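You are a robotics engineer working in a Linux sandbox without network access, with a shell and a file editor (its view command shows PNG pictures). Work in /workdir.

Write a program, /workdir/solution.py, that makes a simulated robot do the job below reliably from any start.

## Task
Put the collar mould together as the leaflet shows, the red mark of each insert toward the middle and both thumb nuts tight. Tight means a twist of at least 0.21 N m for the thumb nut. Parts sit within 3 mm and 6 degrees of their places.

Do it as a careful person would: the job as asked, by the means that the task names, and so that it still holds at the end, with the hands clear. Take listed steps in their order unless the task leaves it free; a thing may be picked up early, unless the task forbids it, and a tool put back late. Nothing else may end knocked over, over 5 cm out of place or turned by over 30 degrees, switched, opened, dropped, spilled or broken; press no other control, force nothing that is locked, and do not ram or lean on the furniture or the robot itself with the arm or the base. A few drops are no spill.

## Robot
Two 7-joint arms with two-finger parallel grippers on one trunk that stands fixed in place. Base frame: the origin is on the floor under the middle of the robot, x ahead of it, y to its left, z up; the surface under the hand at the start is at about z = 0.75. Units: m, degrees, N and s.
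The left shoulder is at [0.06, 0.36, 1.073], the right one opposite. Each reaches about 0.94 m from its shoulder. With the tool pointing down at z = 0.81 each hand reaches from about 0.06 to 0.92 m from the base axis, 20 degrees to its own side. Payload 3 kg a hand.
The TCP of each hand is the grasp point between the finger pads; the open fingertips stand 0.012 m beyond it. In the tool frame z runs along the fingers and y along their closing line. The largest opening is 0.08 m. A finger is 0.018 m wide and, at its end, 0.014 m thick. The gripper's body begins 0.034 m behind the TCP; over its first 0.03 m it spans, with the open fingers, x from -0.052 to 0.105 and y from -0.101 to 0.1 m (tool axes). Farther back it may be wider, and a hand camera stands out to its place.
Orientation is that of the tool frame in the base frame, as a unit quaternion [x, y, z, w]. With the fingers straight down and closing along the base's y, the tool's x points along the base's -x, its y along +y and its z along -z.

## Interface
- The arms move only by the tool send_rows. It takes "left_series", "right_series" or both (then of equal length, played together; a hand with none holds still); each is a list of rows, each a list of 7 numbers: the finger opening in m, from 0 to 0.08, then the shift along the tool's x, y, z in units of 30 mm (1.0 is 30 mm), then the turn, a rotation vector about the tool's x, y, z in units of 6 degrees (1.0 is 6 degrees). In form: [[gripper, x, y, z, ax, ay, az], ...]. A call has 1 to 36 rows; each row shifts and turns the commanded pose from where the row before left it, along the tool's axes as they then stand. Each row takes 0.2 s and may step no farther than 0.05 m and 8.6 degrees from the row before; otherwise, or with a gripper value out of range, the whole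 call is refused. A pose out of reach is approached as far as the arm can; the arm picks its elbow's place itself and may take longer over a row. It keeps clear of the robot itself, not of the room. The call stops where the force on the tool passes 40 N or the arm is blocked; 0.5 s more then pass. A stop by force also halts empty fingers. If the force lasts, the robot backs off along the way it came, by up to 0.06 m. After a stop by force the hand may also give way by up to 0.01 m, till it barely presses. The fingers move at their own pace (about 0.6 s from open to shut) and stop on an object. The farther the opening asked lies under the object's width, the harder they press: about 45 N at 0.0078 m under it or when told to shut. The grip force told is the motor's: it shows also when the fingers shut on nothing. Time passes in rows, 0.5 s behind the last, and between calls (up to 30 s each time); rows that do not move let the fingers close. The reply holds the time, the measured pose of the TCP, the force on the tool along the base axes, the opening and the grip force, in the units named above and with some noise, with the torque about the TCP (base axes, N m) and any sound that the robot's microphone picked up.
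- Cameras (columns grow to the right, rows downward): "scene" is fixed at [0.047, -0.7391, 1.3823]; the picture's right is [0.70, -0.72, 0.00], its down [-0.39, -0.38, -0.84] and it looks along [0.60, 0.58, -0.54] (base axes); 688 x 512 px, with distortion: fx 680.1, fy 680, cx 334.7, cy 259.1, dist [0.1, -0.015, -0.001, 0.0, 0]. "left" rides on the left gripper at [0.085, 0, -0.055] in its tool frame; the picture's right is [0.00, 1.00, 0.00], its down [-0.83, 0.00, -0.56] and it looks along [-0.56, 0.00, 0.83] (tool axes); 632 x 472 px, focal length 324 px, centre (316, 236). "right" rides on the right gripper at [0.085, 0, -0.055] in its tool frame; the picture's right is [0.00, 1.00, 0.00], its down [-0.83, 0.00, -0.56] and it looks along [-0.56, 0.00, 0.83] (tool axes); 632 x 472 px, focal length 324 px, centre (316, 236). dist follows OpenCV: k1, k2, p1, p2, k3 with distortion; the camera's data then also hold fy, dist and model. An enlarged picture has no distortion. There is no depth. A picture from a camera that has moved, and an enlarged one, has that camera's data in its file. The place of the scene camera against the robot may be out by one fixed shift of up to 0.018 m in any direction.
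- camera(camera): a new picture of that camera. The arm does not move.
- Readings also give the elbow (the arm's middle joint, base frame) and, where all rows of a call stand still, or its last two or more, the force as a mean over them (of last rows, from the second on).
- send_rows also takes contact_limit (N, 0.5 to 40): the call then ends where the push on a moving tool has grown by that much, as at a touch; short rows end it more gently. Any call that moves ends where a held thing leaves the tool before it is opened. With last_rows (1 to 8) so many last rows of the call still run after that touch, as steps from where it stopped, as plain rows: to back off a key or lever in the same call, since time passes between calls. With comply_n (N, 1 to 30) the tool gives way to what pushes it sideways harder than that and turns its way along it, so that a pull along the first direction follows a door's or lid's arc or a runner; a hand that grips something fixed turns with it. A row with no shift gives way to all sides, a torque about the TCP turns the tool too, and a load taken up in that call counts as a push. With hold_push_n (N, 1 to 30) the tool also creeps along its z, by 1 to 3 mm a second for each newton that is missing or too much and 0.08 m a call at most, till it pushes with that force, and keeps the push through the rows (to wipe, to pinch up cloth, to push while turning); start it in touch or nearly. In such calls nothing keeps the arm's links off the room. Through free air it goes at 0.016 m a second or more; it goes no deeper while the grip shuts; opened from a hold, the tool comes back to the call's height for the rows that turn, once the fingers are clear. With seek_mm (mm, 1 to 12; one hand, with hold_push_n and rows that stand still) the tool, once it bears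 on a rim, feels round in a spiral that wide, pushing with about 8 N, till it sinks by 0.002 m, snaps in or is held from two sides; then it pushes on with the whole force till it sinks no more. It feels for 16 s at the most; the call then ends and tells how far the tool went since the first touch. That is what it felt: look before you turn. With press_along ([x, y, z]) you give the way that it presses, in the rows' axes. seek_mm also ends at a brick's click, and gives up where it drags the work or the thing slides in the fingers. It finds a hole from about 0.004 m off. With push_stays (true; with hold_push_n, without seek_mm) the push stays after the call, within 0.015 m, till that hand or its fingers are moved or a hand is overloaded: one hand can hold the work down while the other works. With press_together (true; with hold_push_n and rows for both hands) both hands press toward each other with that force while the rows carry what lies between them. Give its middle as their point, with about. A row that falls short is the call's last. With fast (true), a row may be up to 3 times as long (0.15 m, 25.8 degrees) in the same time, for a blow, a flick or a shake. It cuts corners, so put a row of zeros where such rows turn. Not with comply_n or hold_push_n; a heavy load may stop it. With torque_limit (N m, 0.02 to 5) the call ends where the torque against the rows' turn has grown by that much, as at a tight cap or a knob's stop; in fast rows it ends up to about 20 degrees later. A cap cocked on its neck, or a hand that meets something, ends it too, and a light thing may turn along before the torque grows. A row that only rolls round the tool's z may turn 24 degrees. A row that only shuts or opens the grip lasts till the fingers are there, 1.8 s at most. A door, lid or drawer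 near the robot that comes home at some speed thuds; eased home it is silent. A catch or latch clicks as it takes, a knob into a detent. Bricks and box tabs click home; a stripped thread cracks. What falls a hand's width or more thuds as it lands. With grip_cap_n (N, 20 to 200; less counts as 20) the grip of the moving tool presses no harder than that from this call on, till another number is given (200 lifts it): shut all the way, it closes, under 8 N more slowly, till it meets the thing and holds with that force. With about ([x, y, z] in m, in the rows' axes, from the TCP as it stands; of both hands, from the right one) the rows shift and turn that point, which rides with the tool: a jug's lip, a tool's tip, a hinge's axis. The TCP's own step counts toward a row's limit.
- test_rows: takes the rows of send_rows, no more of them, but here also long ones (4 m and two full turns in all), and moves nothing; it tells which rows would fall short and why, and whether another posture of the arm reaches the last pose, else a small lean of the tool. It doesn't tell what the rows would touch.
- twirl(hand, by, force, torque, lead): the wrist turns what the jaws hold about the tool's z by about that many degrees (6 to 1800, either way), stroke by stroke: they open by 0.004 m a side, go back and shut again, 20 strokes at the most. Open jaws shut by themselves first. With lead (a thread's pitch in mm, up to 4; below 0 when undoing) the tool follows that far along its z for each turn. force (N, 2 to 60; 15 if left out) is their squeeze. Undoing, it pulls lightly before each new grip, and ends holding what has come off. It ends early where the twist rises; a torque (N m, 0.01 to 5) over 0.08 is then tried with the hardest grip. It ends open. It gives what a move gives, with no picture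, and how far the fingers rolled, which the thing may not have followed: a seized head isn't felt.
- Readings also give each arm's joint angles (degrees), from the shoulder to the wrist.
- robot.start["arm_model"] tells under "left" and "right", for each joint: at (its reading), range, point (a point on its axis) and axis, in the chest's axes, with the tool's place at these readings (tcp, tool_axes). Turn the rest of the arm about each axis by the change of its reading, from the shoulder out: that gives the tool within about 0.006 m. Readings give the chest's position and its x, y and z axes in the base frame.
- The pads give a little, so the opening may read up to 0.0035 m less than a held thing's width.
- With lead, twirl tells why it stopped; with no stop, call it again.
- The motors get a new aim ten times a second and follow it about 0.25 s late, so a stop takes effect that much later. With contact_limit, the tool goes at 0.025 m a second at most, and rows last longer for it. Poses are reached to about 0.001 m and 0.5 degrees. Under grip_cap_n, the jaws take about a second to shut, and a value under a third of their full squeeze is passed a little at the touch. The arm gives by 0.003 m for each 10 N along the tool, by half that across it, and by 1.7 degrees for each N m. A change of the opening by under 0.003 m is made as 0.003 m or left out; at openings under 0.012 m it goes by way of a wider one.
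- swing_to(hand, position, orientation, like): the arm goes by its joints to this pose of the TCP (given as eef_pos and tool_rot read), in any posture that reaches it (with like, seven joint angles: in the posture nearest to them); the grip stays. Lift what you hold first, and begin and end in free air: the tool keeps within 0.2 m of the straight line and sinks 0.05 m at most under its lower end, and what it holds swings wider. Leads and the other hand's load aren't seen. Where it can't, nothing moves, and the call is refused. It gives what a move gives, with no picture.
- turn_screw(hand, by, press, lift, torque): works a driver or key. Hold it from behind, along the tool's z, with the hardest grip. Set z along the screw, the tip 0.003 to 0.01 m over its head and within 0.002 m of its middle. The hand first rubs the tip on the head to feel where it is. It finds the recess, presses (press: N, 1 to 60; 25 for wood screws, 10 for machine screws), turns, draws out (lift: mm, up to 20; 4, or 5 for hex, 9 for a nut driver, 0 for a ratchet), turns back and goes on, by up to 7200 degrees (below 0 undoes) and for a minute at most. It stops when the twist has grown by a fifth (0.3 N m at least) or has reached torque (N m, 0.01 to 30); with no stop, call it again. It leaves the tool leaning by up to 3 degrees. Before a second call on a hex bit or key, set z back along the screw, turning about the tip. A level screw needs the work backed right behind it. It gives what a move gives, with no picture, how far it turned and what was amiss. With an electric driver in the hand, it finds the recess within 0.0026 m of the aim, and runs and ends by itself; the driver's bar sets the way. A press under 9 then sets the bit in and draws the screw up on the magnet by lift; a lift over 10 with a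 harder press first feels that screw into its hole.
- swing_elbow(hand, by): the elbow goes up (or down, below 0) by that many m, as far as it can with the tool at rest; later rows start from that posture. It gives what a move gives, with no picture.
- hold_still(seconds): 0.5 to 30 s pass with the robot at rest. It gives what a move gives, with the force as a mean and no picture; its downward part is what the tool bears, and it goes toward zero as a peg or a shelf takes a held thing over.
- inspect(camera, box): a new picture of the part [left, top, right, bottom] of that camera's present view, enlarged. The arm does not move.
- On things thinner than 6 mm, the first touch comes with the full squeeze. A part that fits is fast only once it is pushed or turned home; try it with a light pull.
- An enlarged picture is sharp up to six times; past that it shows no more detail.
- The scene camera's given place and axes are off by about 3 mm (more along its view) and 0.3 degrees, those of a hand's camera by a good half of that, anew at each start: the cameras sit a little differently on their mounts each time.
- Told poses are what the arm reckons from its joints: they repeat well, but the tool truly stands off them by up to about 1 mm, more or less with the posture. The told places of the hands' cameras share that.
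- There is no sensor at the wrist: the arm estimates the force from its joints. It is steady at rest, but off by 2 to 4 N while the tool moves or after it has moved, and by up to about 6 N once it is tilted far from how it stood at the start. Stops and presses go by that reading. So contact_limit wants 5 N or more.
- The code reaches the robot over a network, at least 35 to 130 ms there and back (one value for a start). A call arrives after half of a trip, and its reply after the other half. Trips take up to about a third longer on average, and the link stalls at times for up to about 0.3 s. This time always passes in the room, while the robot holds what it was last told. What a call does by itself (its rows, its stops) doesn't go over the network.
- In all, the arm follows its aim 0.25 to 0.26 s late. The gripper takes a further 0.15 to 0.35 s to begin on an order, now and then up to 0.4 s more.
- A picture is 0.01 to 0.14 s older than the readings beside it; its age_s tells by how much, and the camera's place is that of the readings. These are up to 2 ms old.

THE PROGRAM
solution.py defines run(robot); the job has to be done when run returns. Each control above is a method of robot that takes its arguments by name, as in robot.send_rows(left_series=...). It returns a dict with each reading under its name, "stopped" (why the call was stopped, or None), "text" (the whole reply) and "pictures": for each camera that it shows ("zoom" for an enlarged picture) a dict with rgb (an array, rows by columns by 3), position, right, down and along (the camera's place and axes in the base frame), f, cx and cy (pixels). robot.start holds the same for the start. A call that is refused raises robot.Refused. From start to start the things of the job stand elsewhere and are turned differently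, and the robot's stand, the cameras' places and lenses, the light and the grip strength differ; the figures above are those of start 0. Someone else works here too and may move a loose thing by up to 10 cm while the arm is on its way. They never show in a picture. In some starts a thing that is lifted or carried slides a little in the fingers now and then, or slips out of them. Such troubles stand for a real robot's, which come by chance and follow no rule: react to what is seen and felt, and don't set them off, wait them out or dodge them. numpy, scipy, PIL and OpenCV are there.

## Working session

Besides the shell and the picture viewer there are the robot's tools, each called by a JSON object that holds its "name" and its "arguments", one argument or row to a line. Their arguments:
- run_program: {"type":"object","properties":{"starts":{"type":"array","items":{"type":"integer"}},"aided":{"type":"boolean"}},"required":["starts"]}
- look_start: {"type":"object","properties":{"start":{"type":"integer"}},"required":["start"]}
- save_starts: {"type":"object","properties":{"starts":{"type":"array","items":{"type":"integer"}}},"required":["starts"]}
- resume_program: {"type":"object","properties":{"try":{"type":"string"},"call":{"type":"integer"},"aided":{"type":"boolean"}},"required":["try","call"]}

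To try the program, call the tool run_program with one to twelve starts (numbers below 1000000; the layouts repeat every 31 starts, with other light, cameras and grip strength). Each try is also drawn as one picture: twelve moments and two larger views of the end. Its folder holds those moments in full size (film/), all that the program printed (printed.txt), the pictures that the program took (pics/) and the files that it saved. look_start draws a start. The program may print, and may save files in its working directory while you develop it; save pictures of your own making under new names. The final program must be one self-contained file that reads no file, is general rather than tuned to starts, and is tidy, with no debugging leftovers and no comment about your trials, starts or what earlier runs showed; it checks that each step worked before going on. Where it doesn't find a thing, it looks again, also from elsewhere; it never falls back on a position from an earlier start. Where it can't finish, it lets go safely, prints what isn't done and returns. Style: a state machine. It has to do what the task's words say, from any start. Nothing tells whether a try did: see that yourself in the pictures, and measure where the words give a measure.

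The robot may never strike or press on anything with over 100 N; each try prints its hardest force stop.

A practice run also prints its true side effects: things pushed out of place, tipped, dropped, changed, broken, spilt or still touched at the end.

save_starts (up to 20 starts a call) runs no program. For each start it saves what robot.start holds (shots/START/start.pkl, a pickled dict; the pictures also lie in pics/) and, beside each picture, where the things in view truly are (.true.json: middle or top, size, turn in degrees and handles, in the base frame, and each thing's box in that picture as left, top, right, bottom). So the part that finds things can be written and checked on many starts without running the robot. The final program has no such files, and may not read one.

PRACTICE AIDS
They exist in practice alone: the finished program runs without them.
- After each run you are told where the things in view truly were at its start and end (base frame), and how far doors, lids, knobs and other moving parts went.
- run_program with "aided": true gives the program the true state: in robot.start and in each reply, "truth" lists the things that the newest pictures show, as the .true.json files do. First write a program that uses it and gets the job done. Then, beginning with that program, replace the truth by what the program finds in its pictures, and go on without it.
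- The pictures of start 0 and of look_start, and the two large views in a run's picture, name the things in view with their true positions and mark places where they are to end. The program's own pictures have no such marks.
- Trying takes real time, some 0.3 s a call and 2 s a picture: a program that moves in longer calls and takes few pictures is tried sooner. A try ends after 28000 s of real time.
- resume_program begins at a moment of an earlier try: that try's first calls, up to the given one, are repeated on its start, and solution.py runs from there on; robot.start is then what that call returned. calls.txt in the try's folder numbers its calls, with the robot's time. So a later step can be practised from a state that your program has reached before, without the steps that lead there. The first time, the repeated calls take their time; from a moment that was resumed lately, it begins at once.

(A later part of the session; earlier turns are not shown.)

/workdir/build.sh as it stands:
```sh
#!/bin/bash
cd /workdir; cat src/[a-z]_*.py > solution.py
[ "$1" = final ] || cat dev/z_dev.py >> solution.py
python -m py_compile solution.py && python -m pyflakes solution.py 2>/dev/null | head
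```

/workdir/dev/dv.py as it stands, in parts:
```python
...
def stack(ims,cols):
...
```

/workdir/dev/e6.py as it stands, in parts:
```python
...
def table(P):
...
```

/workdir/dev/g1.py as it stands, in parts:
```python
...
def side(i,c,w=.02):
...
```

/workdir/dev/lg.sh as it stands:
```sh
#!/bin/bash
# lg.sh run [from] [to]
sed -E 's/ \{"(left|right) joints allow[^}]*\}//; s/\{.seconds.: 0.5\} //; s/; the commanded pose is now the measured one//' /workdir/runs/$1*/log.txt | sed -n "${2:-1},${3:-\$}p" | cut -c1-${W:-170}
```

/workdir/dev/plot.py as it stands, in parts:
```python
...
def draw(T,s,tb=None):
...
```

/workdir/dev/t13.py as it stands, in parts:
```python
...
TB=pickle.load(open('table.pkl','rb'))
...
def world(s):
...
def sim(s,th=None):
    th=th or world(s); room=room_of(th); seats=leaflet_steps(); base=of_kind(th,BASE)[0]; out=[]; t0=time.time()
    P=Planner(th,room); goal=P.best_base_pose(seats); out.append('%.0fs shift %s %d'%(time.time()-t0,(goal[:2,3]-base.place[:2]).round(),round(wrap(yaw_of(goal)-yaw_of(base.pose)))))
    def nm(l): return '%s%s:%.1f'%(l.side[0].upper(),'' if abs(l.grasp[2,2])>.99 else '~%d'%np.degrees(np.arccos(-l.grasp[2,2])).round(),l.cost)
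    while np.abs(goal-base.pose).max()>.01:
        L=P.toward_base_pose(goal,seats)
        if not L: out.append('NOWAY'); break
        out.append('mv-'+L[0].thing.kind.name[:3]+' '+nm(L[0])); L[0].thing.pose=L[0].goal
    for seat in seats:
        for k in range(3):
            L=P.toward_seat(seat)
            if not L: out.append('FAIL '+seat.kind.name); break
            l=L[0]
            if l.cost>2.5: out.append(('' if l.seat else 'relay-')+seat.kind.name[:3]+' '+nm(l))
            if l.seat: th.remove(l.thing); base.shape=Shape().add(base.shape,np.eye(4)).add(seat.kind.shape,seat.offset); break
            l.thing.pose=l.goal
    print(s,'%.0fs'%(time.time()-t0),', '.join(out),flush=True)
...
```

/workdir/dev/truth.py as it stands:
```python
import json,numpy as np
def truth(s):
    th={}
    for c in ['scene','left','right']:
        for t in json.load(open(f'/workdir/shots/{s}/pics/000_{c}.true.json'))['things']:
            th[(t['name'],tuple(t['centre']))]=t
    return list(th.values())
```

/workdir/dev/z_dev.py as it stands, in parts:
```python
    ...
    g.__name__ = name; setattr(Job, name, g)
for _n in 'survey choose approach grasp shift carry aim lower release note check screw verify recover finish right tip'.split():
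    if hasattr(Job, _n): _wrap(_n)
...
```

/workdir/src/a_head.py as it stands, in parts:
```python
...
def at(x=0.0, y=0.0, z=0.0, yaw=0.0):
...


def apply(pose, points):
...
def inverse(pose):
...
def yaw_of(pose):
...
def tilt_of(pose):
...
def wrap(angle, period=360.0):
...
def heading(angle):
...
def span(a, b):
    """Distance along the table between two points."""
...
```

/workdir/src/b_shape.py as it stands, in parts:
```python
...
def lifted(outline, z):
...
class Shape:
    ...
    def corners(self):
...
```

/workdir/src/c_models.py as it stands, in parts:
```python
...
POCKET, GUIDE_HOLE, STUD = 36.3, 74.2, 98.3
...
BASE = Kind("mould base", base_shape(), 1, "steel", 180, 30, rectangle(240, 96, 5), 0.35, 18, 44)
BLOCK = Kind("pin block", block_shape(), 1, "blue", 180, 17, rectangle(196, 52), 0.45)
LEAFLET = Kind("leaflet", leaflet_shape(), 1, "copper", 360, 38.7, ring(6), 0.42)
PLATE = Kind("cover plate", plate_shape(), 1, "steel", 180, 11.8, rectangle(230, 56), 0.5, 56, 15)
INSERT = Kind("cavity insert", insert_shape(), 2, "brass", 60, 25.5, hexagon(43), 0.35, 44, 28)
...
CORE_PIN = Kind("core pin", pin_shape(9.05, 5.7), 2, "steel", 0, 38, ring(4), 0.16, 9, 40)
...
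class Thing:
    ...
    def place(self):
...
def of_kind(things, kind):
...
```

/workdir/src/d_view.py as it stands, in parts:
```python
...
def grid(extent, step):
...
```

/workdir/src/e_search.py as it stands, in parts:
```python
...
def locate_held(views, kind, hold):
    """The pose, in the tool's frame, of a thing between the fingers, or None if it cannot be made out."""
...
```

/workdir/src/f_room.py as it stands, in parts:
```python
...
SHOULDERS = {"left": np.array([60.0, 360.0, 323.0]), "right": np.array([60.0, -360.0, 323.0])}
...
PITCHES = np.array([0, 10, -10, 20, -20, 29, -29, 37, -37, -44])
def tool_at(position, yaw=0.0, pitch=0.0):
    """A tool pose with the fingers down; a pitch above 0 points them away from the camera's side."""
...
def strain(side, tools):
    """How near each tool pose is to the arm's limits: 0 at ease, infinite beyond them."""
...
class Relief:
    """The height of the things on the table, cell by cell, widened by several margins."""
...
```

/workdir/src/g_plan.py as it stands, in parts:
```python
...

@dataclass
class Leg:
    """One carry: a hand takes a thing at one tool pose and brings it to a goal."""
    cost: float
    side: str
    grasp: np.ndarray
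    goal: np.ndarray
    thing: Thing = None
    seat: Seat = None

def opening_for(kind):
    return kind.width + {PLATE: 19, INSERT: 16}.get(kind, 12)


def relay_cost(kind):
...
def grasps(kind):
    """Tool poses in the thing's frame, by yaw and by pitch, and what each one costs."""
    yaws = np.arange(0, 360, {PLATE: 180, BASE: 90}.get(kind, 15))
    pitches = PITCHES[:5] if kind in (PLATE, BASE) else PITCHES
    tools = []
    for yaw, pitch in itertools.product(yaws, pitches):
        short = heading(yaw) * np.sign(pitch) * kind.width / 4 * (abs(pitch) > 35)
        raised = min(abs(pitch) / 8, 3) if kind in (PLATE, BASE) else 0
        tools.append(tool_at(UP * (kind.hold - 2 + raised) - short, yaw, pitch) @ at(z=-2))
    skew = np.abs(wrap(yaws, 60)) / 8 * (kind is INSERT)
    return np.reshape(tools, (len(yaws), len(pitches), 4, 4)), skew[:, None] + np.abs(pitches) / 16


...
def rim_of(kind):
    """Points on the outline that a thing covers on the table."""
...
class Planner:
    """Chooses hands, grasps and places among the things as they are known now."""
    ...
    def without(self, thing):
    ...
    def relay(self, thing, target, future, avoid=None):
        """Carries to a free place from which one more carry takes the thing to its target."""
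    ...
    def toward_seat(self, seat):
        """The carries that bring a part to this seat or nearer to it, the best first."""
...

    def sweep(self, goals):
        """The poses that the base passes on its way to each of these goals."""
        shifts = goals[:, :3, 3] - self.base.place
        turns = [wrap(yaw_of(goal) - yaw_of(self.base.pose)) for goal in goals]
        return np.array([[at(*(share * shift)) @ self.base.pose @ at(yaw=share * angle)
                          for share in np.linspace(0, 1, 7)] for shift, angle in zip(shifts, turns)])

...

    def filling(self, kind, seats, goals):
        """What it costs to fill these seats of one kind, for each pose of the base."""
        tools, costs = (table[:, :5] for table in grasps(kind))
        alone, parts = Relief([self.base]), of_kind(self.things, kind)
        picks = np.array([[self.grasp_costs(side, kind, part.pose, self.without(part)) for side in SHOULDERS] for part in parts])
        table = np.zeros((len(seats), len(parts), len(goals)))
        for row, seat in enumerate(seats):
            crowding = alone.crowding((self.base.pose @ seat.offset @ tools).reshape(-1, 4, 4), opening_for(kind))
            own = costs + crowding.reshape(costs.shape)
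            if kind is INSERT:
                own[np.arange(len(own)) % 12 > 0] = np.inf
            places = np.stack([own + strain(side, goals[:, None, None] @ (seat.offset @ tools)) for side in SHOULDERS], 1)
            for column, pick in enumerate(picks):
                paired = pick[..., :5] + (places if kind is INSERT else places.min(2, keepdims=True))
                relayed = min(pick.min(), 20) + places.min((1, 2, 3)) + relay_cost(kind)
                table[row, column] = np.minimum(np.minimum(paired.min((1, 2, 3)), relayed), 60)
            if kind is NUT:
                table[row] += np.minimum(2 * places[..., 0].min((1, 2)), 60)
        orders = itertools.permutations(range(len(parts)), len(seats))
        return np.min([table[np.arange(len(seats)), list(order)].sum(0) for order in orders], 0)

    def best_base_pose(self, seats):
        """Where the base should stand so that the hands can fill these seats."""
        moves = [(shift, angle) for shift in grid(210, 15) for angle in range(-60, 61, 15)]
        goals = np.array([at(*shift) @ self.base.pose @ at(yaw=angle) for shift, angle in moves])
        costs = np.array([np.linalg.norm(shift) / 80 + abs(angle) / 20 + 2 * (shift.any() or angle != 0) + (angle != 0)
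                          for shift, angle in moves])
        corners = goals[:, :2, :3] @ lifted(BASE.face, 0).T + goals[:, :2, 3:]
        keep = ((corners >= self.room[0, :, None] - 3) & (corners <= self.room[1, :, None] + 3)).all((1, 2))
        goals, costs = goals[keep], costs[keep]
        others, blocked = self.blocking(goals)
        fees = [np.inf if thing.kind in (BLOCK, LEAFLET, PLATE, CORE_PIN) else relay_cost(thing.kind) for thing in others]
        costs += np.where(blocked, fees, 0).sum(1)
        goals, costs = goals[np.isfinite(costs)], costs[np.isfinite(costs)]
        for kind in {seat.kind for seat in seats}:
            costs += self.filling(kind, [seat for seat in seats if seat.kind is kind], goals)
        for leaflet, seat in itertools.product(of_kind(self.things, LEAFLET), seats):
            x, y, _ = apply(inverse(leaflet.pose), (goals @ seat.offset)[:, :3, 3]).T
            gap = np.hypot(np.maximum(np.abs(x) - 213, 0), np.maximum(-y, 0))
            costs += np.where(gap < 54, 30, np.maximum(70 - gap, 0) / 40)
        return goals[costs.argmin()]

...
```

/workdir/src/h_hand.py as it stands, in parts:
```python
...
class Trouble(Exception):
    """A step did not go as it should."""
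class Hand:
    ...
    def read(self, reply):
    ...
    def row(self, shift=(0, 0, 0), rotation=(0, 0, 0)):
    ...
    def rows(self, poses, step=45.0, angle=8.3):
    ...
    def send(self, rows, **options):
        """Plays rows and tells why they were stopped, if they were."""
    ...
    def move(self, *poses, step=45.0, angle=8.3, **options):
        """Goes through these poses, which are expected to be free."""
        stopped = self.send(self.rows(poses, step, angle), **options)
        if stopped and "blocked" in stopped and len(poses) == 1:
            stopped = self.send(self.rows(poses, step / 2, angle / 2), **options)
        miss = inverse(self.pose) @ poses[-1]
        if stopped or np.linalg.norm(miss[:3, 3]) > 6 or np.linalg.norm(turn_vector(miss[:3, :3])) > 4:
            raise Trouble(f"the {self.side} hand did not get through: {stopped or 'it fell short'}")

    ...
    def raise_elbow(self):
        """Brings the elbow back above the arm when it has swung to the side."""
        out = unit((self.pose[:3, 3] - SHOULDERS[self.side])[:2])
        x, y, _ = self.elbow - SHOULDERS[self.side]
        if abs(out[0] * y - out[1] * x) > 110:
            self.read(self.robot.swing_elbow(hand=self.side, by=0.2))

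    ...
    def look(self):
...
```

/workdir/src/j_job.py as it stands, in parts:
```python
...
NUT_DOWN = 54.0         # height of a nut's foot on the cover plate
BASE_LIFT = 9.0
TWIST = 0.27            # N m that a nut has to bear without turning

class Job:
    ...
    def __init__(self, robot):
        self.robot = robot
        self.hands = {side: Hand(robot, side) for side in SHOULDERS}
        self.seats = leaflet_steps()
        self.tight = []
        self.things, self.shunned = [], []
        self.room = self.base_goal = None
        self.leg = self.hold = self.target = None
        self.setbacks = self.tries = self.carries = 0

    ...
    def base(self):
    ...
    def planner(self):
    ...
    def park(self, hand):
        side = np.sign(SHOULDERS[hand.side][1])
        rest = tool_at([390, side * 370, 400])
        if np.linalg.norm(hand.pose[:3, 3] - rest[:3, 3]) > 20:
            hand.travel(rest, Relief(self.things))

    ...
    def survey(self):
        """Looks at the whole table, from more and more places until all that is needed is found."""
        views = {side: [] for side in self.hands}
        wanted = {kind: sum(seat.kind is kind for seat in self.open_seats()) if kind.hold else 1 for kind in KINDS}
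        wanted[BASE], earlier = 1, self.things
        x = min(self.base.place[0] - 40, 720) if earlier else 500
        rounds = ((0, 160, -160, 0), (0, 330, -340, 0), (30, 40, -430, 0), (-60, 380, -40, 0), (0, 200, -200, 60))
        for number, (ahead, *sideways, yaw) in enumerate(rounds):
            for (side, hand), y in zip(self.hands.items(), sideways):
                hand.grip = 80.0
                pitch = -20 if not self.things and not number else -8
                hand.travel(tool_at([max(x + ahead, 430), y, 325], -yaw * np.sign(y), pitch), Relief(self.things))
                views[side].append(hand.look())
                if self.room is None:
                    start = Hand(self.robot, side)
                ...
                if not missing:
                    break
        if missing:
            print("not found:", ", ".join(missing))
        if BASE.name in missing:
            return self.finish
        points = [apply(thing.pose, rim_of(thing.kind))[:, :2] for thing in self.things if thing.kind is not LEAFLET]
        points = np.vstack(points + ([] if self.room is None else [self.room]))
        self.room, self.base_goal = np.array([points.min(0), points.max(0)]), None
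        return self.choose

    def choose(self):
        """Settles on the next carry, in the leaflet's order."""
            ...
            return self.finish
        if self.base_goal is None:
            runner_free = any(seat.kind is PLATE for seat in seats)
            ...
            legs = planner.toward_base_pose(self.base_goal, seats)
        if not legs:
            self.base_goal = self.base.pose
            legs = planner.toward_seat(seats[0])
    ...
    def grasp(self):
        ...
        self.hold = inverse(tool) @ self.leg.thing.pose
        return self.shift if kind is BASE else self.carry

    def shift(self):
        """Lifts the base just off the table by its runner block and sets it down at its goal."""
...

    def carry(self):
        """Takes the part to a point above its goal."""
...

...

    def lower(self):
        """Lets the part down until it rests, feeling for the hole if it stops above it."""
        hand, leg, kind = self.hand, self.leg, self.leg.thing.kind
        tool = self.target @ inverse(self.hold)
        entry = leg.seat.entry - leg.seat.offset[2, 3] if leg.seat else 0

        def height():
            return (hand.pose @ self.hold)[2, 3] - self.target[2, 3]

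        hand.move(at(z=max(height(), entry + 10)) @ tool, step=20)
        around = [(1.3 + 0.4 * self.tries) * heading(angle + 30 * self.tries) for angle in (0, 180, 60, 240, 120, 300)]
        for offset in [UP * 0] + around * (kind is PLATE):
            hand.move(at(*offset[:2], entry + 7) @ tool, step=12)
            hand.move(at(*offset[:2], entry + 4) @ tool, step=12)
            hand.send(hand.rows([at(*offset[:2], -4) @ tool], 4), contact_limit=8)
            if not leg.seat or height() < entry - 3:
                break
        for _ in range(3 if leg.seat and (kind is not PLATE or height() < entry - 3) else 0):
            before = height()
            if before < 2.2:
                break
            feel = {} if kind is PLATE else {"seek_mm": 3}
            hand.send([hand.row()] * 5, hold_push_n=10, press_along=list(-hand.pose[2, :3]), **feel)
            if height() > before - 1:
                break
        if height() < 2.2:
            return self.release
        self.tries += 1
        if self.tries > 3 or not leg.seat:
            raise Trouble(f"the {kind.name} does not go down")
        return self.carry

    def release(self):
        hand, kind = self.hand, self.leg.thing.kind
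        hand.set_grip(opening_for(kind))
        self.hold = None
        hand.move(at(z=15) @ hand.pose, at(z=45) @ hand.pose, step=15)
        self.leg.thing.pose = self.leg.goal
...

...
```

{"name": "resume_program", "arguments": {
  "try": "018_start8",
  "call": 28
}}

```text
start 8: the program ran to its end; ended at 60 s after 9 calls; force stops 0; side effects: none; picture: runs/020_start8/film.png
truly, at the start (base frame, m): mould base middle [0.745, -0.02, 0.785], turned -163.0 degrees; cavity insert middle [0.752, 0.147, 0.763], turned 174.0 degrees; core pin middle [0.818, -0.245, 0.774], turned -84.0 degrees; guide pin middle [0.647, -0.31, 0.77], turned -71.0 degrees; cavity insert middle [0.821, 0.366, 0.763], turned -131.0 degrees; core pin middle [0.822, -0.284, 0.774], turned -84.0 degrees; guide pin middle [0.746, -0.321, 0.77], turned 62.0 degrees; cover plate middle [0.654, 0.236, 0.756], turned -94.0 degrees; sprue bush middle [0.807, -0.171, 0.761], turned 30.0 degrees; thumb nut middle [0.754, -0.174, 0.759], turned 23.0 degrees; thumb nut middle [0.68, -0.232, 0.759], turned -18.0 degrees; pin block middle [0.826, -0.329, 0.758], turned -84.0 degrees
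truly, at the end (base frame, m): mould base middle [0.744, -0.02, 0.785], turned -163.0 degrees; cavity insert middle [0.752, 0.147, 0.763], turned 174.0 degrees; core pin middle [0.818, -0.245, 0.774], turned -84.0 degrees; guide pin middle [0.647, -0.31, 0.77], turned -71.0 degrees; cavity insert middle [0.821, 0.366, 0.763], turned -131.0 degrees; core pin middle [0.822, -0.284, 0.774], turned -84.0 degrees; guide pin middle [0.746, -0.321, 0.77], turned 62.0 degrees; cover plate middle [0.654, 0.236, 0.756], turned -94.0 degrees; sprue bush middle [0.807, -0.171, 0.761], turned 30.0 degrees; thumb nut middle [0.754, -0.174, 0.759], turned 23.0 degrees; thumb nut middle [0.68, -0.232, 0.759], turned -18.0 degrees; leaflet middle [1.006, -0.031, 0.883], turned -94.0 degrees; pin block middle [0.826, -0.329, 0.758], turned -84.0 degrees
(744.9 -20.8 42.9 y17.0 t0.3) o16.0 [ 4.  2. -6.] [-0.12, 0.26, 0.09] 
(744.9 -20.8 43.0 y17.0 t0.3) o16.0 [  8.   4. -14.] [0.04, 0.02, 0.07] 
(744.4 -21.2 43.8 y17.0 t0.6) o16.0 [  8.   4. -18.] [-0.04, -0.02, 0.11] 
(742.9 -21.4 46.7 y17.0 t0.7) o16.0 [  4.   3. -21.] [0.01, 0.1, -0.04] 
(742.9 -21.6 53.0 y17.0 t0.8) o15.6 [-4.  1. -7.] [0.22, 0.04, 0.12] 
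(743.9 -21.1 63.8 y17.9 t0.4) o0.0 [-0.  1. -0.] [-0.12, 0.13, 0.05] stopped in row 1 (right hand): the held thing left the tool; the commanded pose is now the measured one
(743.8 -21.0 53.9 y17.9 t0.2) o0.0 [-9. -6. 14.] [0.25, 0.23, 0.12] 
(743.8 -21.1 53.8 y17.9 t0.4) o30.0 [-2. -1.  1.] [0.24, -0.12, 0.16] 
(743.8 -20.8 126.0 y17.9 t0.3) o30.0 [-2. -1.  1.] [0.0, 0.11, -0.26] 
t=60
```

```bash
cd /workdir && sed -i 's/for angle in range(-60, 61, 15)\]/for angle in (0,)]/' src/g_plan.py && cd dev && (python t13.py 1 8 10 16 19 6 9 > o1.txt 2>&1 & python t13.py 21 22 24 29 11 13 > o2.txt 2>&1; wait; cat o1.txt o2.txt); cat plot.py
```

```text
1 17s 0s shift [  0. -60.] 0, mv-gui R~10:7.0, mv-spr R:3.6, mv-mou R:0.0, relay-cav L~29:9.0, relay-cav L~29:10.3, relay-cov L:9.6
8 5s 0s shift [0. 0.] 0, cav L~20:2.9, gui R~20:3.9, thu R~37:5.0
10 18s 0s shift [-90. -45.] 0, mv-thu L:3.6, mv-mou L~10:1.7, relay-cav L~37:16.8, gui R~20:2.7
16 8s 1s shift [-30. -30.] 0, mv-mou L:1.1, relay-cav L~20:7.0, thu R~20:2.6
19 4s 1s shift [  0. -45.] 0, mv-mou R:0.1, cav L:2.9, cav L:3.0, thu R~10:2.5
6 24s 1s shift [-45. -15.] 0, mv-mou L:0.4, relay-cav L:4.1, relay-cav R:8.2
9 1s 1s shift [-30.   0.] 0, mv-mou L:0.0
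21 11s 1s shift [ -60. -105.] 0, mv-cav L:3.8, mv-mou L:0.1, gui R~20:3.6
22 13s 0s shift [-45. -15.] 0, mv-mou L:0.4, cav L~10:2.7, cor L~20:4.1, cor R~20:3.0, gui R~20:3.2, spr R~20:3.9
24 5s 0s shift [  0. 180.] 0, mv-cav L~10:6.5, mv-mou R:0.0
29 1s 0s shift [-15. -30.] 0, mv-mou L:0.0, thu R~20:3.5
11 3s 1s shift [-90.   0.] 0, mv-mou L~10:2.6, cav L~10:3.9
13 1s 1s shift [-30. -45.] 0, mv-mou L:0.1, gui R~20:3.1
import cv2,numpy as np,pickle,sys
from truth import truth
S=420
def px(x,y): return (int((.65-y)*S),int((1.15-x)*S))
def box(im,c,sz,yaw,col,th=1):
    a=np.radians(yaw); e=np.array([np.cos(a),np.sin(a)]); n=np.array([-e[1],e[0]])
    P=[np.array(c[:2])+e*sz[0]/2*i+n*sz[1]/2*j for i,j in((1,1),(1,-1),(-1,-1),(-1,1))]
    cv2.polylines(im,[np.array([px(*p) for p in P])],True,col,th)
def draw(T,s,tb=None):
    im=np.full((int(.9*S),int(1.3*S),3),255,np.uint8)
    for sy in(.36,-.36):
        cv2.circle(im,px(.06,sy),int(.78*S),(180,220,180),1)
    for t in T:
        n=t['name']; c=t['centre']
        col={'mould base':(0,0,0),'cavity insert':(0,150,220),'core pin':(200,0,200),'guide pin':(0,0,0),'cover plate':(130,130,130),'sprue bush':(0,0,255),'thumb nut':(0,180,0),'pin block':(255,0,0),'leaflet':(200,200,0)}.get(n,(0,0,200))
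        if t['size'][0]<.06: cv2.circle(im,px(*c[:2]),int(max(2,t['size'][0]/2*S)),col,-1)
        else: box(im,c,t['size'],t['yaw'],col,2 if n=='mould base' else 1)
    if tb is not None:
        cv2.line(im,px(tb[0],tb[1]),px(tb[0],-.65),(0,0,160)); cv2.line(im,px(tb[0],tb[1]),px(tb[0]+.524,tb[1]),(0,0,160))
    cv2.putText(im,str(s),(4,18),0,.6,(0,0,0),2); cv2.rectangle(im,(0,0),im.shape[1::-1],(0,0,0))
    return im
if __name__=='__main__':
    tb=pickle.load(open('table.pkl','rb'))
    L=list(map(int,sys.argv[1:])); ims=[draw(truth(s),s,(tb[s][0]-.524,tb[s][1])) for s in L]
    while len(ims)%4: ims.append(ims[0]*0)
    cv2.imwrite('v.png',np.vstack([np.hstack(ims[i:i+4]) for i in range(0,len(ims),4)]))
```

```bash
cd /workdir/dev && cat > t21.py <<'E'
from t13 import *
inv={'mould base':'mould base'}
ims=[]
for s in map(int,sys.argv[1:]):
    th=world(s); T=[]
    for t in th:
        c=t.shape.corners(); sz=np.ptp(c,axis=0)/1000; mid=apply(t.pose,(c.max(0)+c.min(0))/2)/1000
        T.append(dict(name=t.kind.name,centre=mid,size=sz,yaw=yaw_of(t.pose)))
    ims.append(plot.draw(T,s,(TB[s][0]-.524,TB[s][1]))[:, 20:-20])
stack(ims,3)
E
python t21.py 1 8 10 16 19 21 22 24 29
```

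```text
(no output)
```

View /workdir/dev/v.png

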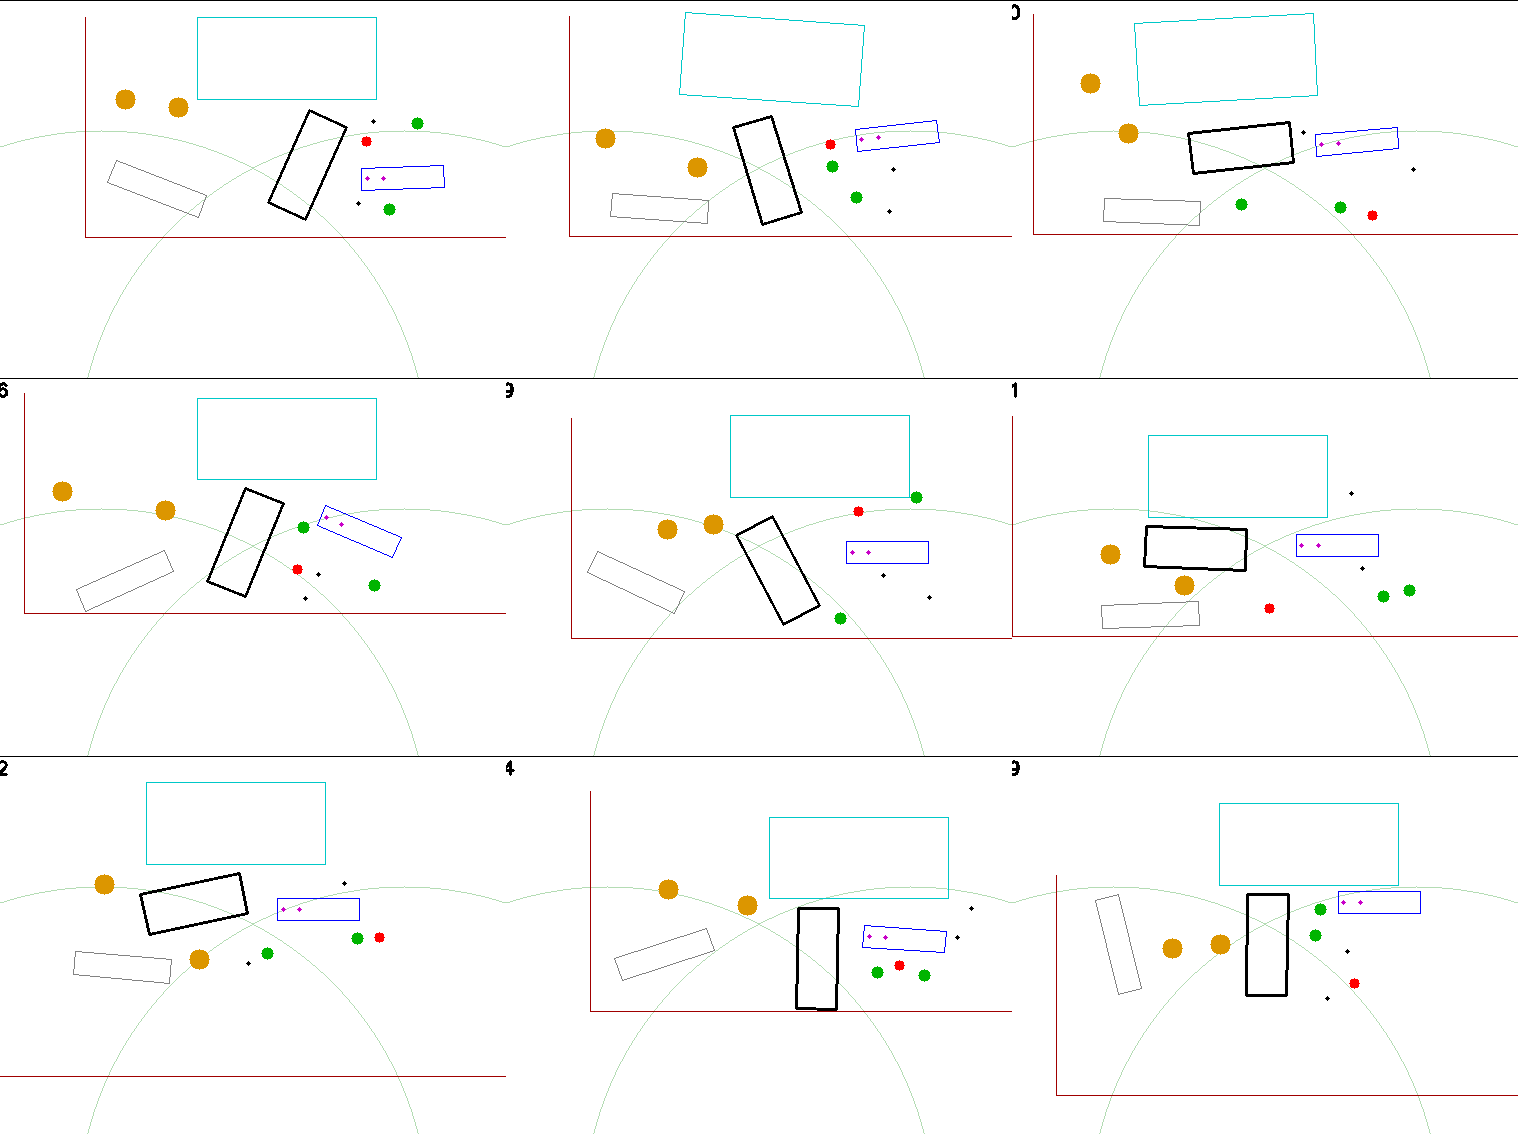

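```bash
cd /workdir && for s in 3 4; do W=220 dev/lg.sh 018_start$s | grep -B7 -A0 "PRINT carry" | grep -v hold_0;  dev/lg.sh 018_start$s | grep -A60 "PRINT carry" | grep -m1 -o "cavi([^)]*)" ; grep "things" runs/018_start$s/log.txt | head -2 | grep -o "cavi([^)]*)"; dev/lg.sh 018_start$s | grep "hold \[" | cut -c1-50; done; dev/lg.sh 018_start3 | grep -B4 "PRINT choose"
```

```text
GRASP t=30 call 19
  #20 32.3 r send_3  (563.1 -79.8 42.8 y-19.7 t0.5) o60.0 F[ 2 -2  1] T0.02 el[ 273 -262  550]  
  #21 33.7 r send_4 {'contact_limit': 9} (563.1 -81.6 27.4 y-19.6 t0.3) o60.0 F[0 1 1] T0.10 el[ 281 -259  541]  
  #22 35.4 r send_1  (563.3 -81.5 27.4 y-19.6 t0.4) o43.7 F[1 1 2] T0.04 el[ 281 -259  541]  
CARRY t=35 call 22
  #23 36.6 r send_3  (562.8 -82.2 81.5 y-19.6 t0.5) o43.7 F[ 1 -1 -4] T-0.10 el[ 255 -272  570]  
  #24 37.8 r send_14  (582.7 -87.9 82.4 y0.5 t0.0) o12.5 F[ 1 -1  1] T-0.09 el[ 267 -281  563] stopped in row 3 (right hand): the held thing left the tool 
PRINT carry: the right hand did not get through: stopped in row 3 (right hand): the held thing left the tool
cavi(562.3 -81.0 0.0 y-18.9 t0.0)
cavi(697.8 126.5 0.0 y-120.6 t0.0)
cavi(697.9 126.5 0.0 y-120.5 t0.0)
cavi(569.6 -84.3 0.0 y-12.7 t0.0)
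  hold [ 1.  -0.1 27.9] axis [-0.5  0.3] target (6
  hold [ 0.8  0.1 28.1] axis [ 0.1 -0. ] target (6
  hold [ 0.1  0.3 40. ] axis [-0.7 -0.4] target (6
  hold [ 0.3  0.2 40.1] axis [-0.3 -0.2] target (6
  hold [ 0.9  0.  37.1] axis [-0.3 -0. ] target (6
  hold [-0.3 -0.3 37.4] axis [0.1 0.4] target (672
  hold [ 0.3  0.1 14.9] axis [-0.3 -0. ] target (6
  hold [ 0.3  0.1 14.9] axis [-0.5 -0. ] target (6
  hold [ 0.2  0.1 20.6] axis [ 0. -0.] target (693
  hold [ 3.2  0.1 16. ] axis [-10.2  -0. ] target 
    mark 50 plain 0.86
GRASP t=51 call 42
  #43 52.4 l send_3  (633.6 333.0 43.1 y50.4 t0.3) o59.8 F[-2 -2  2] T0.07 el[287 275 541]  
  #44 53.8 l send_4 {'contact_limit': 9} (633.9 331.8 28.2 y50.3 t0.3) o59.8 F[-2 -2  2] T0.15 el[295 274 533]  
  #45 55.5 l send_1  (633.9 331.8 28.3 y50.3 t0.4) o43.8 F[-2 -2  2] T0.18 el[295 275 533]  
CARRY t=56 call 45
  #46 56.7 l send_3  (633.6 331.7 82.2 y50.3 t0.5) o33.6 F[-1 -1  2] T-0.10 el[268 281 562] stopped in row 3 (left hand): the held thing left the tool 
PRINT carry: the left hand did not get through: stopped in row 3 (left hand): the held thing left the tool
cavi(560.9 446.1 0.0 y66.2 t0.0)
cavi(634.8 330.9 0.0 y49.8 t0.0)
cavi(638.6 332.1 0.0 y50.2 t0.0)
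  hold [-0.2  0.1 31. ] axis [ 0.9 -0. ] target (6
  hold [ 0.4  0.1 27.7] axis [ 0.2 -0. ] target (5
  hold [-0.6 -0.2 40. ] axis [-0.1  0.3] target (6
  hold [ 0.   0.1 40.2] axis [ 0.4 -0.2] target (5
  hold [-0.1  0.2 37.1] axis [ 0.5 -0.1] target (6
  hold [-0.4  0.1 37.4] axis [-0.3 -0.2] target (5
  hold [ 0.   0.  14.5] axis [-0.2  0.2] target (5
  hold [ 0.4  0.  19.9] axis [ 0. -0.] target (579
  hold [ 0.4  0.1 14.8] axis [-0.  -0.2] target (5
  hold [ 0.1  0.1 14.9] axis [-0. -0.] target (568
  hold [ 0.5  0.1 14.8] axis [ 0.2 -0.1] target (5
  hold [ 0.2  0.1 20.2] axis [ 0.4 -0.1] target (5
  hold [ 0.7  0.  14.7] axis [ 0.1 -0. ] target (5
  hold [ 0.8  0.  14.5] axis [-0.1  0. ] target (5
  hold [ 0.1 -0.  14.7] axis [ 3.9 -0. ] target (5
    mark -89 plain 0.36
PRINT cavity insert in place
CHOOSE t=134 call 87
  #88 139.0 l send_15  (390.5 365.7 400.5 y-0.5 t0.6) o59.8 F[-1 -1 -1] T-0.13 el[-88 430 606] stopped in row 15 (left hand): the arm was blocked {'the left forearm leant
PRINT choose: the left hand did not get through: stopped in row 15 (left hand): the arm was blocked
```

```bash
cd /workdir && grep -h -o "'the [a-z ]* leant[^}]*" runs/*/log.txt | sort | uniq -c; grep -h "leant" runs/*/log.txt | cut -c1-130; grep -B4 -A3 "leant" runs/018_start3/log.txt | cut -c1-130; ls runs/018_start3/film
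```

```text
      1 'the left forearm leant on something, up to 13 N': '', 'stops so far': 1
      1 'the left forearm leant on something, up to 17 N': '', 'stops so far': 1
      1 'the left forearm leant on something, up to 31 N': '', 'stops so far': 1, 'stopped in row 9 (left hand)': 'the arm was blocked; the commanded pose is now the measured one'
  #212 306.4 l send_9  (453.7 334.9 380.8 y-11.9 t1.5) o79.5 F[ 0 -2 -1] T-0.05 el[-10 424 635] stopped in row 9 (left hand): the 
  #88 139.0 l send_15  (390.5 365.7 400.5 y-0.5 t0.6) o59.8 F[-1 -1 -1] T-0.13 el[-88 430 606] stopped in row 15 (left hand): the 
  #89 141.9 l send_8  (632.4 162.4 325.5 y0.3 t8.1) o79.7 F[0 0 0] T-0.14 el[208 301 608]  {'the left forearm leant on something, 
    fit v[24, 25] n366 (672.3 -45.2 15.2 y-89.2 t0.0) moved [ 0.1 -0.7 -0.7] share 0.94
    mark -89 plain 0.36
PRINT cavity insert in place
CHOOSE t=134 call 87
  #88 139.0 l send_15  (390.5 365.7 400.5 y-0.5 t0.6) o59.8 F[-1 -1 -1] T-0.13 el[-88 430 606] stopped in row 15 (left hand): the 
PRINT choose: the left hand did not get through: stopped in row 15 (left hand): the arm was blocked; the commanded pose is now the
RECOVER t=139 call 88
SURVEY t=139 call 88
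  #89 141.9 l send_8  (632.4 162.4 325.5 y0.3 t8.1) o79.7 F[0 0 0] T-0.14 el[208 301 608]  {'the left forearm leant on something, 
  #90 143.1 l hold_0 {'seconds': 0.5} (632.3 162.4 325.5 y0.3 t8.1) o79.7 F[0 0 0] T-0.13 el[208 301 608]  {'stops so far': 1}
  #92 146.4 r send_8  (632.2 -158.7 325.2 y-0.1 t8.0) o79.7 F[ 0 -1  0] T0.00 el[ 226 -349  604]  {'stops so far': 1}
  #93 147.5 r hold_0 {'seconds': 0.5} (632.2 -158.8 325.0 y-0.1 t8.0) o79.7 F[ 0 -1  0] T0.00 el[ 226 -349  604]  {'stops so far':
00_0s.png
01_32s.png
02_64s.png
03_100s.png
04_128s.png
05_166s.png
06_195s.png
07_241s.png
08_297s.png
09_369s.png
10_457s.png
11_561s.png
```

{"name": "look_start", "arguments": {
  "start": 3
}}

```text
time: 0.0
left_eef_pos: [0.5138, 0.0958, 1.0427]
left_tool_rot: [0.0, 1.0, 0.0, 0.0]
left_ft_force: [0.0, 0.0, 0.0]
left_torque: [0.0, 0.0, 0.0]
left_opening: 0.0799
left_grasp_force: 0.0
left_joint angles: [25.6, -2.1, 4.6, 125.4, 0.2, 56.7, 30.1]
left_elbow: [0.121, 0.3241, 1.3921]
right_eef_pos: [0.4353, -0.2993, 1.0786]
right_tool_rot: [0.001, 1.0, 0.0, 0.001]
right_ft_force: [0.0, 0.0, 0.0]
right_torque: [0.0, 0.0, 0.0]
right_opening: 0.0799
right_grasp_force: 0.0
right_joint angles: [4.3, -30.3, 4.5, 147.4, 2.6, 62.8, 7.1]
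right_elbow: [-0.0288, -0.3601, 1.3872]
chest position: [0.0001, -0.0, 1.0728]
chest axes: [[1.0, -0.0002, 0.0], [0.0002, 1.0, 0.0], [0.0, 0.0, 1.0]]
pictures: runs/021_start3/pics/000_scene.png, runs/021_start3/pics/000_right.png, runs/021_start3/pics/000_left.png
```

```bash
cd /workdir && python - <<'E'
p='src/g_plan.py'; s=open(p).read()
a=s.index('    def sweep(self, goals):'); b=s.index('    def filling(')
s=s[:a]+'''    def pulls(self, handle):
        """For many straight pulls at a handle on its axis, the poses that the base passes as it trails behind."""
        start, shares, ways = self.base.pose @ at(handle), np.linspace(0, 1, 7), []
        for shift in grid(210, 15):
            lag = wrap(yaw_of(start) + 180 * (handle < 0) - np.degrees(np.arctan2(shift[1], shift[0])))
            fading = np.exp(-shares * np.linalg.norm(shift) * abs(handle) / (STUD ** 2 + GYRATION ** 2))
            turns = 2 * np.degrees(np.arctan(np.tan(np.radians(lag / 2)) * fading)) - lag
            if not handle or abs(lag) < 110:
                ways.append([at(*share * shift) @ start @ at(yaw=yaw) @ at(-handle) for share, yaw in zip(shares, turns)])
        return np.array(ways)

    def blocking(self, ways):
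        """The other things and, for each way of the base, which of them stand in it."""
        others = [thing for thing in self.things if thing is not self.base]
        ways = np.linalg.inv(ways)
        blocked = np.zeros((len(ways), len(others)), bool)
        for column, thing in enumerate(others):
            points = apply(thing.pose, rim_of(thing.kind))
            local = ways[..., :2, :3] @ points.T + ways[..., :2, 3:]
            gaps = (np.abs(local) - [[120], [48]]).max(-2).min(-1)
            blocked[:, column] = gaps.min(1) < np.minimum(11, gaps[:, 0] - 1)
        return others, blocked

'''+s[b:]
s=s.replace('''        picks = np.array([[self.grasp''','''        seats = seats[:len(parts)]
        picks = np.array([[self.grasp''')
a=s.index('    def best_base_pose(')
s=s[:a]+'''    def base_costs(self, seats, handle, ways):
        """What each pull costs, together with the work that it leaves the hands."""
        goals = ways[:, -1]
        tools, costs = grasps(BASE)
        ends = ways[:, [0, -1], None, None] @ (at(handle) @ tools)
        costs = np.min([(costs + strain(side, ends).sum(1)).min((1, 2)) for side in SHOULDERS], 0)
        distance = np.linalg.norm((goals - self.base.pose) @ [handle, 0, 0, 1], axis=1)
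        costs = np.where(distance > 1, costs / 2 + distance / 80 + 2 + (handle != 0), 0)
        others, blocked = self.blocking(ways)
        fees = [np.inf if thing.kind in (BLOCK, LEAFLET, PLATE, CORE_PIN) else relay_cost(thing.kind) for thing in others]
        costs += np.where(blocked, fees, 0).sum(1)
        corners = goals[:, :2, :3] @ lifted(BASE.face, 0).T + goals[:, :2, 3:]
        costs[((corners < self.room[0, :, None] - 3) | (corners > self.room[1, :, None] + 3)).any((1, 2))] = np.inf
        free = np.isfinite(costs)
        for kind in {seat.kind for seat in seats} & {thing.kind for thing in others} if free.any() else ():
            costs[free] += self.filling(kind, [seat for seat in seats if seat.kind is kind], goals[free])
        for leaflet, seat in itertools.product(of_kind(self.things, LEAFLET), seats):
            x, y, _ = apply(inverse(leaflet.pose), (goals @ seat.offset)[:, :3, 3]).T
            gap = np.hypot(np.maximum(np.abs(x) - 213, 0), np.maximum(-y, 0))
            costs += np.where(gap < 54, 30, np.maximum(70 - gap, 0) / 40)
        return costs

    def best_pull(self, seats):
        """The pull that brings the base to where the hands can fill these seats; None if it stands well."""
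        options = []
        for handle in (0, -STUD, STUD):
            ways = self.pulls(handle)
            costs = self.base_costs(seats, handle, ways)
            options.append((costs.min(), Pull(handle, ways[costs.argmin()])))
        cost, pull = min(options, key=lambda option: option[0])
        return pull if np.isfinite(cost) and not np.allclose(pull.way[0], pull.way[-1]) else None

    def toward_pull(self, pull, seats):
        """The carries that clear the base's way or, once that is clear, the pull itself."""
        others, blocked = self.blocking(pull.way[None])
        goal = pull.way[-1]
        if blocked.any():
            thing = others[blocked[0].argmax()]
            way = [Thing(BASE, pose, self.base.shape) for pose in pull.way]
            future = Relief([other for other in others if other is not thing] + way[-1:])
            targets = [goal @ seat.offset for seat in seats if seat.kind is thing.kind]
            legs = [leg for target in targets for leg in self.relay(thing, target, future, Relief(way))]
        else:
            thing, handle = self.base, at(pull.handle)
            legs = self.legs(BASE, thing.pose @ handle, goal @ handle, self.without(thing), False)
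            legs = [Leg(leg.cost, leg.side, leg.grasp, goal) for leg in legs]
        for leg in legs:
            leg.thing = thing
        return sorted(legs, key=lambda leg: leg.cost)
'''
s=s.replace('''def opening_for(kind):''','''@dataclass
class Pull:
    """A move of the base, which is too heavy to lift: where on its axis it is held, and the poses that it passes."""
    handle: float
    way: np.ndarray


def opening_for(kind):''')
s=s.replace('''pitches = PITCHES[:5] if kind in (PLATE, BASE) else PITCHES''','''pitches = PITCHES[:{PLATE: 5, BASE: 7}.get(kind)]''')
s=s.replace('''@dataclass
class Leg:''','''GYRATION = 110.0        # radius at which the table's friction acts on the base


@dataclass
class Leg:''')
open(p,'w').write(s)

p='src/j_job.py'; s=open(p).read()
s=s.replace('BASE_LIFT = 9.0\n','')
s=s.replace('self.room = self.base_goal = None','self.room = self.pull = None\n        self.base_settled = False')
s=s.replace('''        self.room, self.base_goal = np.array([points.min(0), points.max(0)]), None
''','''        self.room = np.array([points.min(0), points.max(0)])
        self.pull, self.base_settled = None, False
''')
a=s.index('        if self.base_goal is None:'); b=s.index('        if not legs:\n            raise')
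s=s[:a]+'''        if not self.base_settled and all(seat.kind is INSERT for seat in self.seats if seat.filled):
            self.pull, self.base_settled = planner.best_pull(seats), True
        legs = planner.toward_pull(self.pull, seats) if self.pull else []
        if not legs:
            self.pull, legs = None, planner.toward_seat(seats[0])
'''+s[b:]
a=s.index('    def shift(self):'); b=s.index('    def carry(self):')
s=s[:a]+'''    def drag(self):
        """Pulls the base over the table."""
        hand = self.hand
        hand.move(*(pose @ inverse(self.pull.way[0]) @ hand.pose for pose in self.pull.way[1:]), step=8, angle=2.5)
        self.release()
        return self.survey

'''+s[b:]
s=s.replace('self.shift if kind','self.drag if kind')
a=s.index('    def lower(self):'); b=s.index('    def release(self):')
s=s[:a]+'''    def lower(self):
        """Lets the part down until it rests, feeling for the hole if it stops above it."""
        hand, leg, kind = self.hand, self.leg, self.leg.thing.kind
        tool = at(*1.2 * (self.tries > 1) * heading(137 * self.tries)) @ self.target @ inverse(self.hold)
        entry = leg.seat.entry - leg.seat.offset[2, 3] if leg.seat else 0

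        def height():
            return (hand.pose @ self.hold)[2, 3] - self.target[2, 3]

        if span(hand.pose[:3, 3], tool[:3, 3]) > 15:
            hand.move(at(z=max(0, entry + 15 - height())) @ hand.pose, at(z=entry + 15) @ tool, step=20)
        hand.move(at(z=entry + 10) @ tool, step=15)
        hand.move(at(z=entry + 4) @ tool, step=12)
        entered = True
        if kind is PLATE and leg.seat:
            hand.send(hand.rows([at(z=entry - 6) @ tool], 3), contact_limit=7)
            hold = locate_held([hand.look()], kind, self.hold)
            entered = height() < entry - 3 and hold is not None and tilt_of(inverse(hold) @ self.hold) < 1.5
        if entered:
            hand.send(hand.rows([at(z=-4) @ tool], 4), contact_limit=8)
        for _ in range(3 if entered and leg.seat else 0):
            before = height()
            if before < 2.2:
                break
            hand.send([hand.row()] * 5, hold_push_n=10, seek_mm=1.5 if kind is PLATE else 3,
                      press_along=list(-hand.pose[2, :3]))
            if height() > before - 1:
                break
        if height() < 2.2:
            return self.release
        self.tries += 1
        if self.tries > 7 or not leg.seat:
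            raise Trouble(f"the {kind.name} does not go down")
        hand.move(at(z=entry + 20 - height()) @ hand.pose, step=8)
        return self.carry

'''+s[b:]
s=s.replace('rest = tool_at([390, side * 370, 400])','rest = tool_at([500, side * 260, 430])')
s=s.replace('((0, 160, -160, 0), (0, 330, -340, 0), (30, 40, -430, 0), (-60, 380, -40, 0), (0, 200, -200, 60))','((0, 160, -160, 0), (0, 290, -340, 0), (30, 40, -430, 0), (-60, 310, -40, 0), (0, 200, -200, 60))')
open(p,'w').write(s)

p='src/h_hand.py'; s=open(p).read()
s=s.replace('''        if abs(out[0] * y - out[1] * x) > 110:''','''        if not -110 < (out[0] * y - out[1] * x) * np.sign(SHOULDERS[self.side][1]) < 45:''')
s=s.replace('''        if stopped and "blocked" in stopped and len(poses) == 1:
            stopped = self.send(self.rows(poses, step / 2, angle / 2), **options)
''','')
open(p,'w').write(s)

p='dev/t13.py'; s=open(p).read()
a=s.index("    P=Planner(th,room)"); b=s.index("    for seat in seats:")
s=s[:a]+'''    P=Planner(th,room)
    def nm(l): return '%s%s:%.1f'%(l.side[0].upper(),'' if abs(l.grasp[2,2])>.99 else '~%d'%np.degrees(np.arccos(-l.grasp[2,2])).round(),l.cost)
    for rep in range(3):
        pull=P.best_pull(seats)
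        if not pull: break
        goal=pull.way[-1]; out.append('%.0fs pull@%d %s %d'%(time.time()-t0,pull.handle,(goal[:2,3]-base.place[:2]).round(),round(wrap(yaw_of(goal)-yaw_of(base.pose)))))
        while np.abs(goal-base.pose).max()>.01:
            L=P.toward_pull(pull,seats)
            if not L: out.append('NOWAY'); break
            out.append('mv-'+L[0].thing.kind.name[:3]+' '+nm(L[0])); L[0].thing.pose=L[0].goal
    out.append('studs %s'%[round(min(span(apply(base.pose,[x,0,0]),q) for q in SHOULDERS.values())) for x in (-STUD,STUD)])
'''+s[b:]
open(p,'w').write(s)
E
sed -i 's/grasp shift carry/grasp drag carry/' dev/z_dev.py; ./build.sh; cd dev; (python t13.py 1 8 10 16 19 6 9 0 2 3 4 5 7 12 14 15 > o1.txt 2>&1 & python t13.py 21 22 24 29 11 13 17 18 20 23 25 26 27 28 30 > o2.txt 2>&1; wait; cat o1.txt o2.txt)
```

```text
1 27s 3s pull@-98 [-22. 122.] -34, mv-mou L:0.2, studs [684, 775], relay-cav L~29:9.9, relay-cav L~29:11.7
8 13s 3s pull@-98 [-20.  97.] 39, mv-cav L:3.9, mv-mou L~29:6.4, 10s pull@98 [ -25. -138.] 16, mv-mou R:0.1, studs [745, 644]
10 19s 2s pull@98 [-72. -52.] -29, mv-mou R~20:2.7, studs [752, 686], relay-cav L~37:16.7, gui R~20:3.1, gui R~20:2.7
16 29s 3s pull@-98 [-36. -40.] -25, mv-thu R:4.2, mv-mou L~29:7.5, studs [776, 671], relay-cav L~20:7.3
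19 7s 3s pull@98 [-12. -42.] 13, mv-mou L:0.1, studs [771, 583], cav L:3.3, thu R~10:2.5
6 30s 3s pull@0 [-45. -15.] 0, mv-mou L:0.4, studs [694, 685], relay-cav L:4.1, relay-cav R:8.2
9 7s 2s pull@0 [-30.   0.] 0, mv-mou L:0.0, studs [610, 744]
0 3s studs [745, 563]
2 11s studs [684, 690], relay-cav L~10:6.7
3 4s studs [701, 638]
4 4s studs [542, 694]
5 16s studs [596, 591], relay-cav L:5.6
7 4s studs [619, 688]
12 3s studs [727, 531]
14 4s studs [595, 742]
15 5s studs [557, 712]
21 25s 4s pull@0 [ -60. -105.] 0, mv-cav L:3.8, mv-mou L:0.1, studs [660, 700], gui R~20:3.6
22 43s 4s pull@98 [-51. -30.] -23, mv-mou L~20:3.1, studs [723, 753], relay-cav L:5.6, cor L~20:4.2, spr R~20:2.9
24 22s 4s pull@-98 [ 1. 80.] 34, mv-mou R:1.0, studs [776, 581], relay-cav L~10:8.0
29 6s 3s pull@0 [-15. -30.] 0, mv-mou L:0.0, studs [620, 792], thu R~20:3.5
11 11s 2s pull@0 [-90.   0.] 0, mv-mou L~10:2.6, studs [664, 757], cav L~10:3.9
13 8s 3s pull@0 [-30. -45.] 0, mv-mou L:0.1, studs [718, 718], gui R~20:3.1
17 20s studs [711, 699], relay-cav L:4.7, relay-gui R~37:12.1, thu R~20:3.3
18 4s studs [625, 683]
20 4s studs [666, 596]
23 9s studs [640, 496], relay-cav L:5.3
25 4s studs [750, 704], gui L~10:2.6, spr R~20:2.6
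26 6s studs [555, 508]
27 3s studs [740, 544]
28 5s studs [669, 689]
30 14s studs [574, 565], relay-cav L~20:12.5
```

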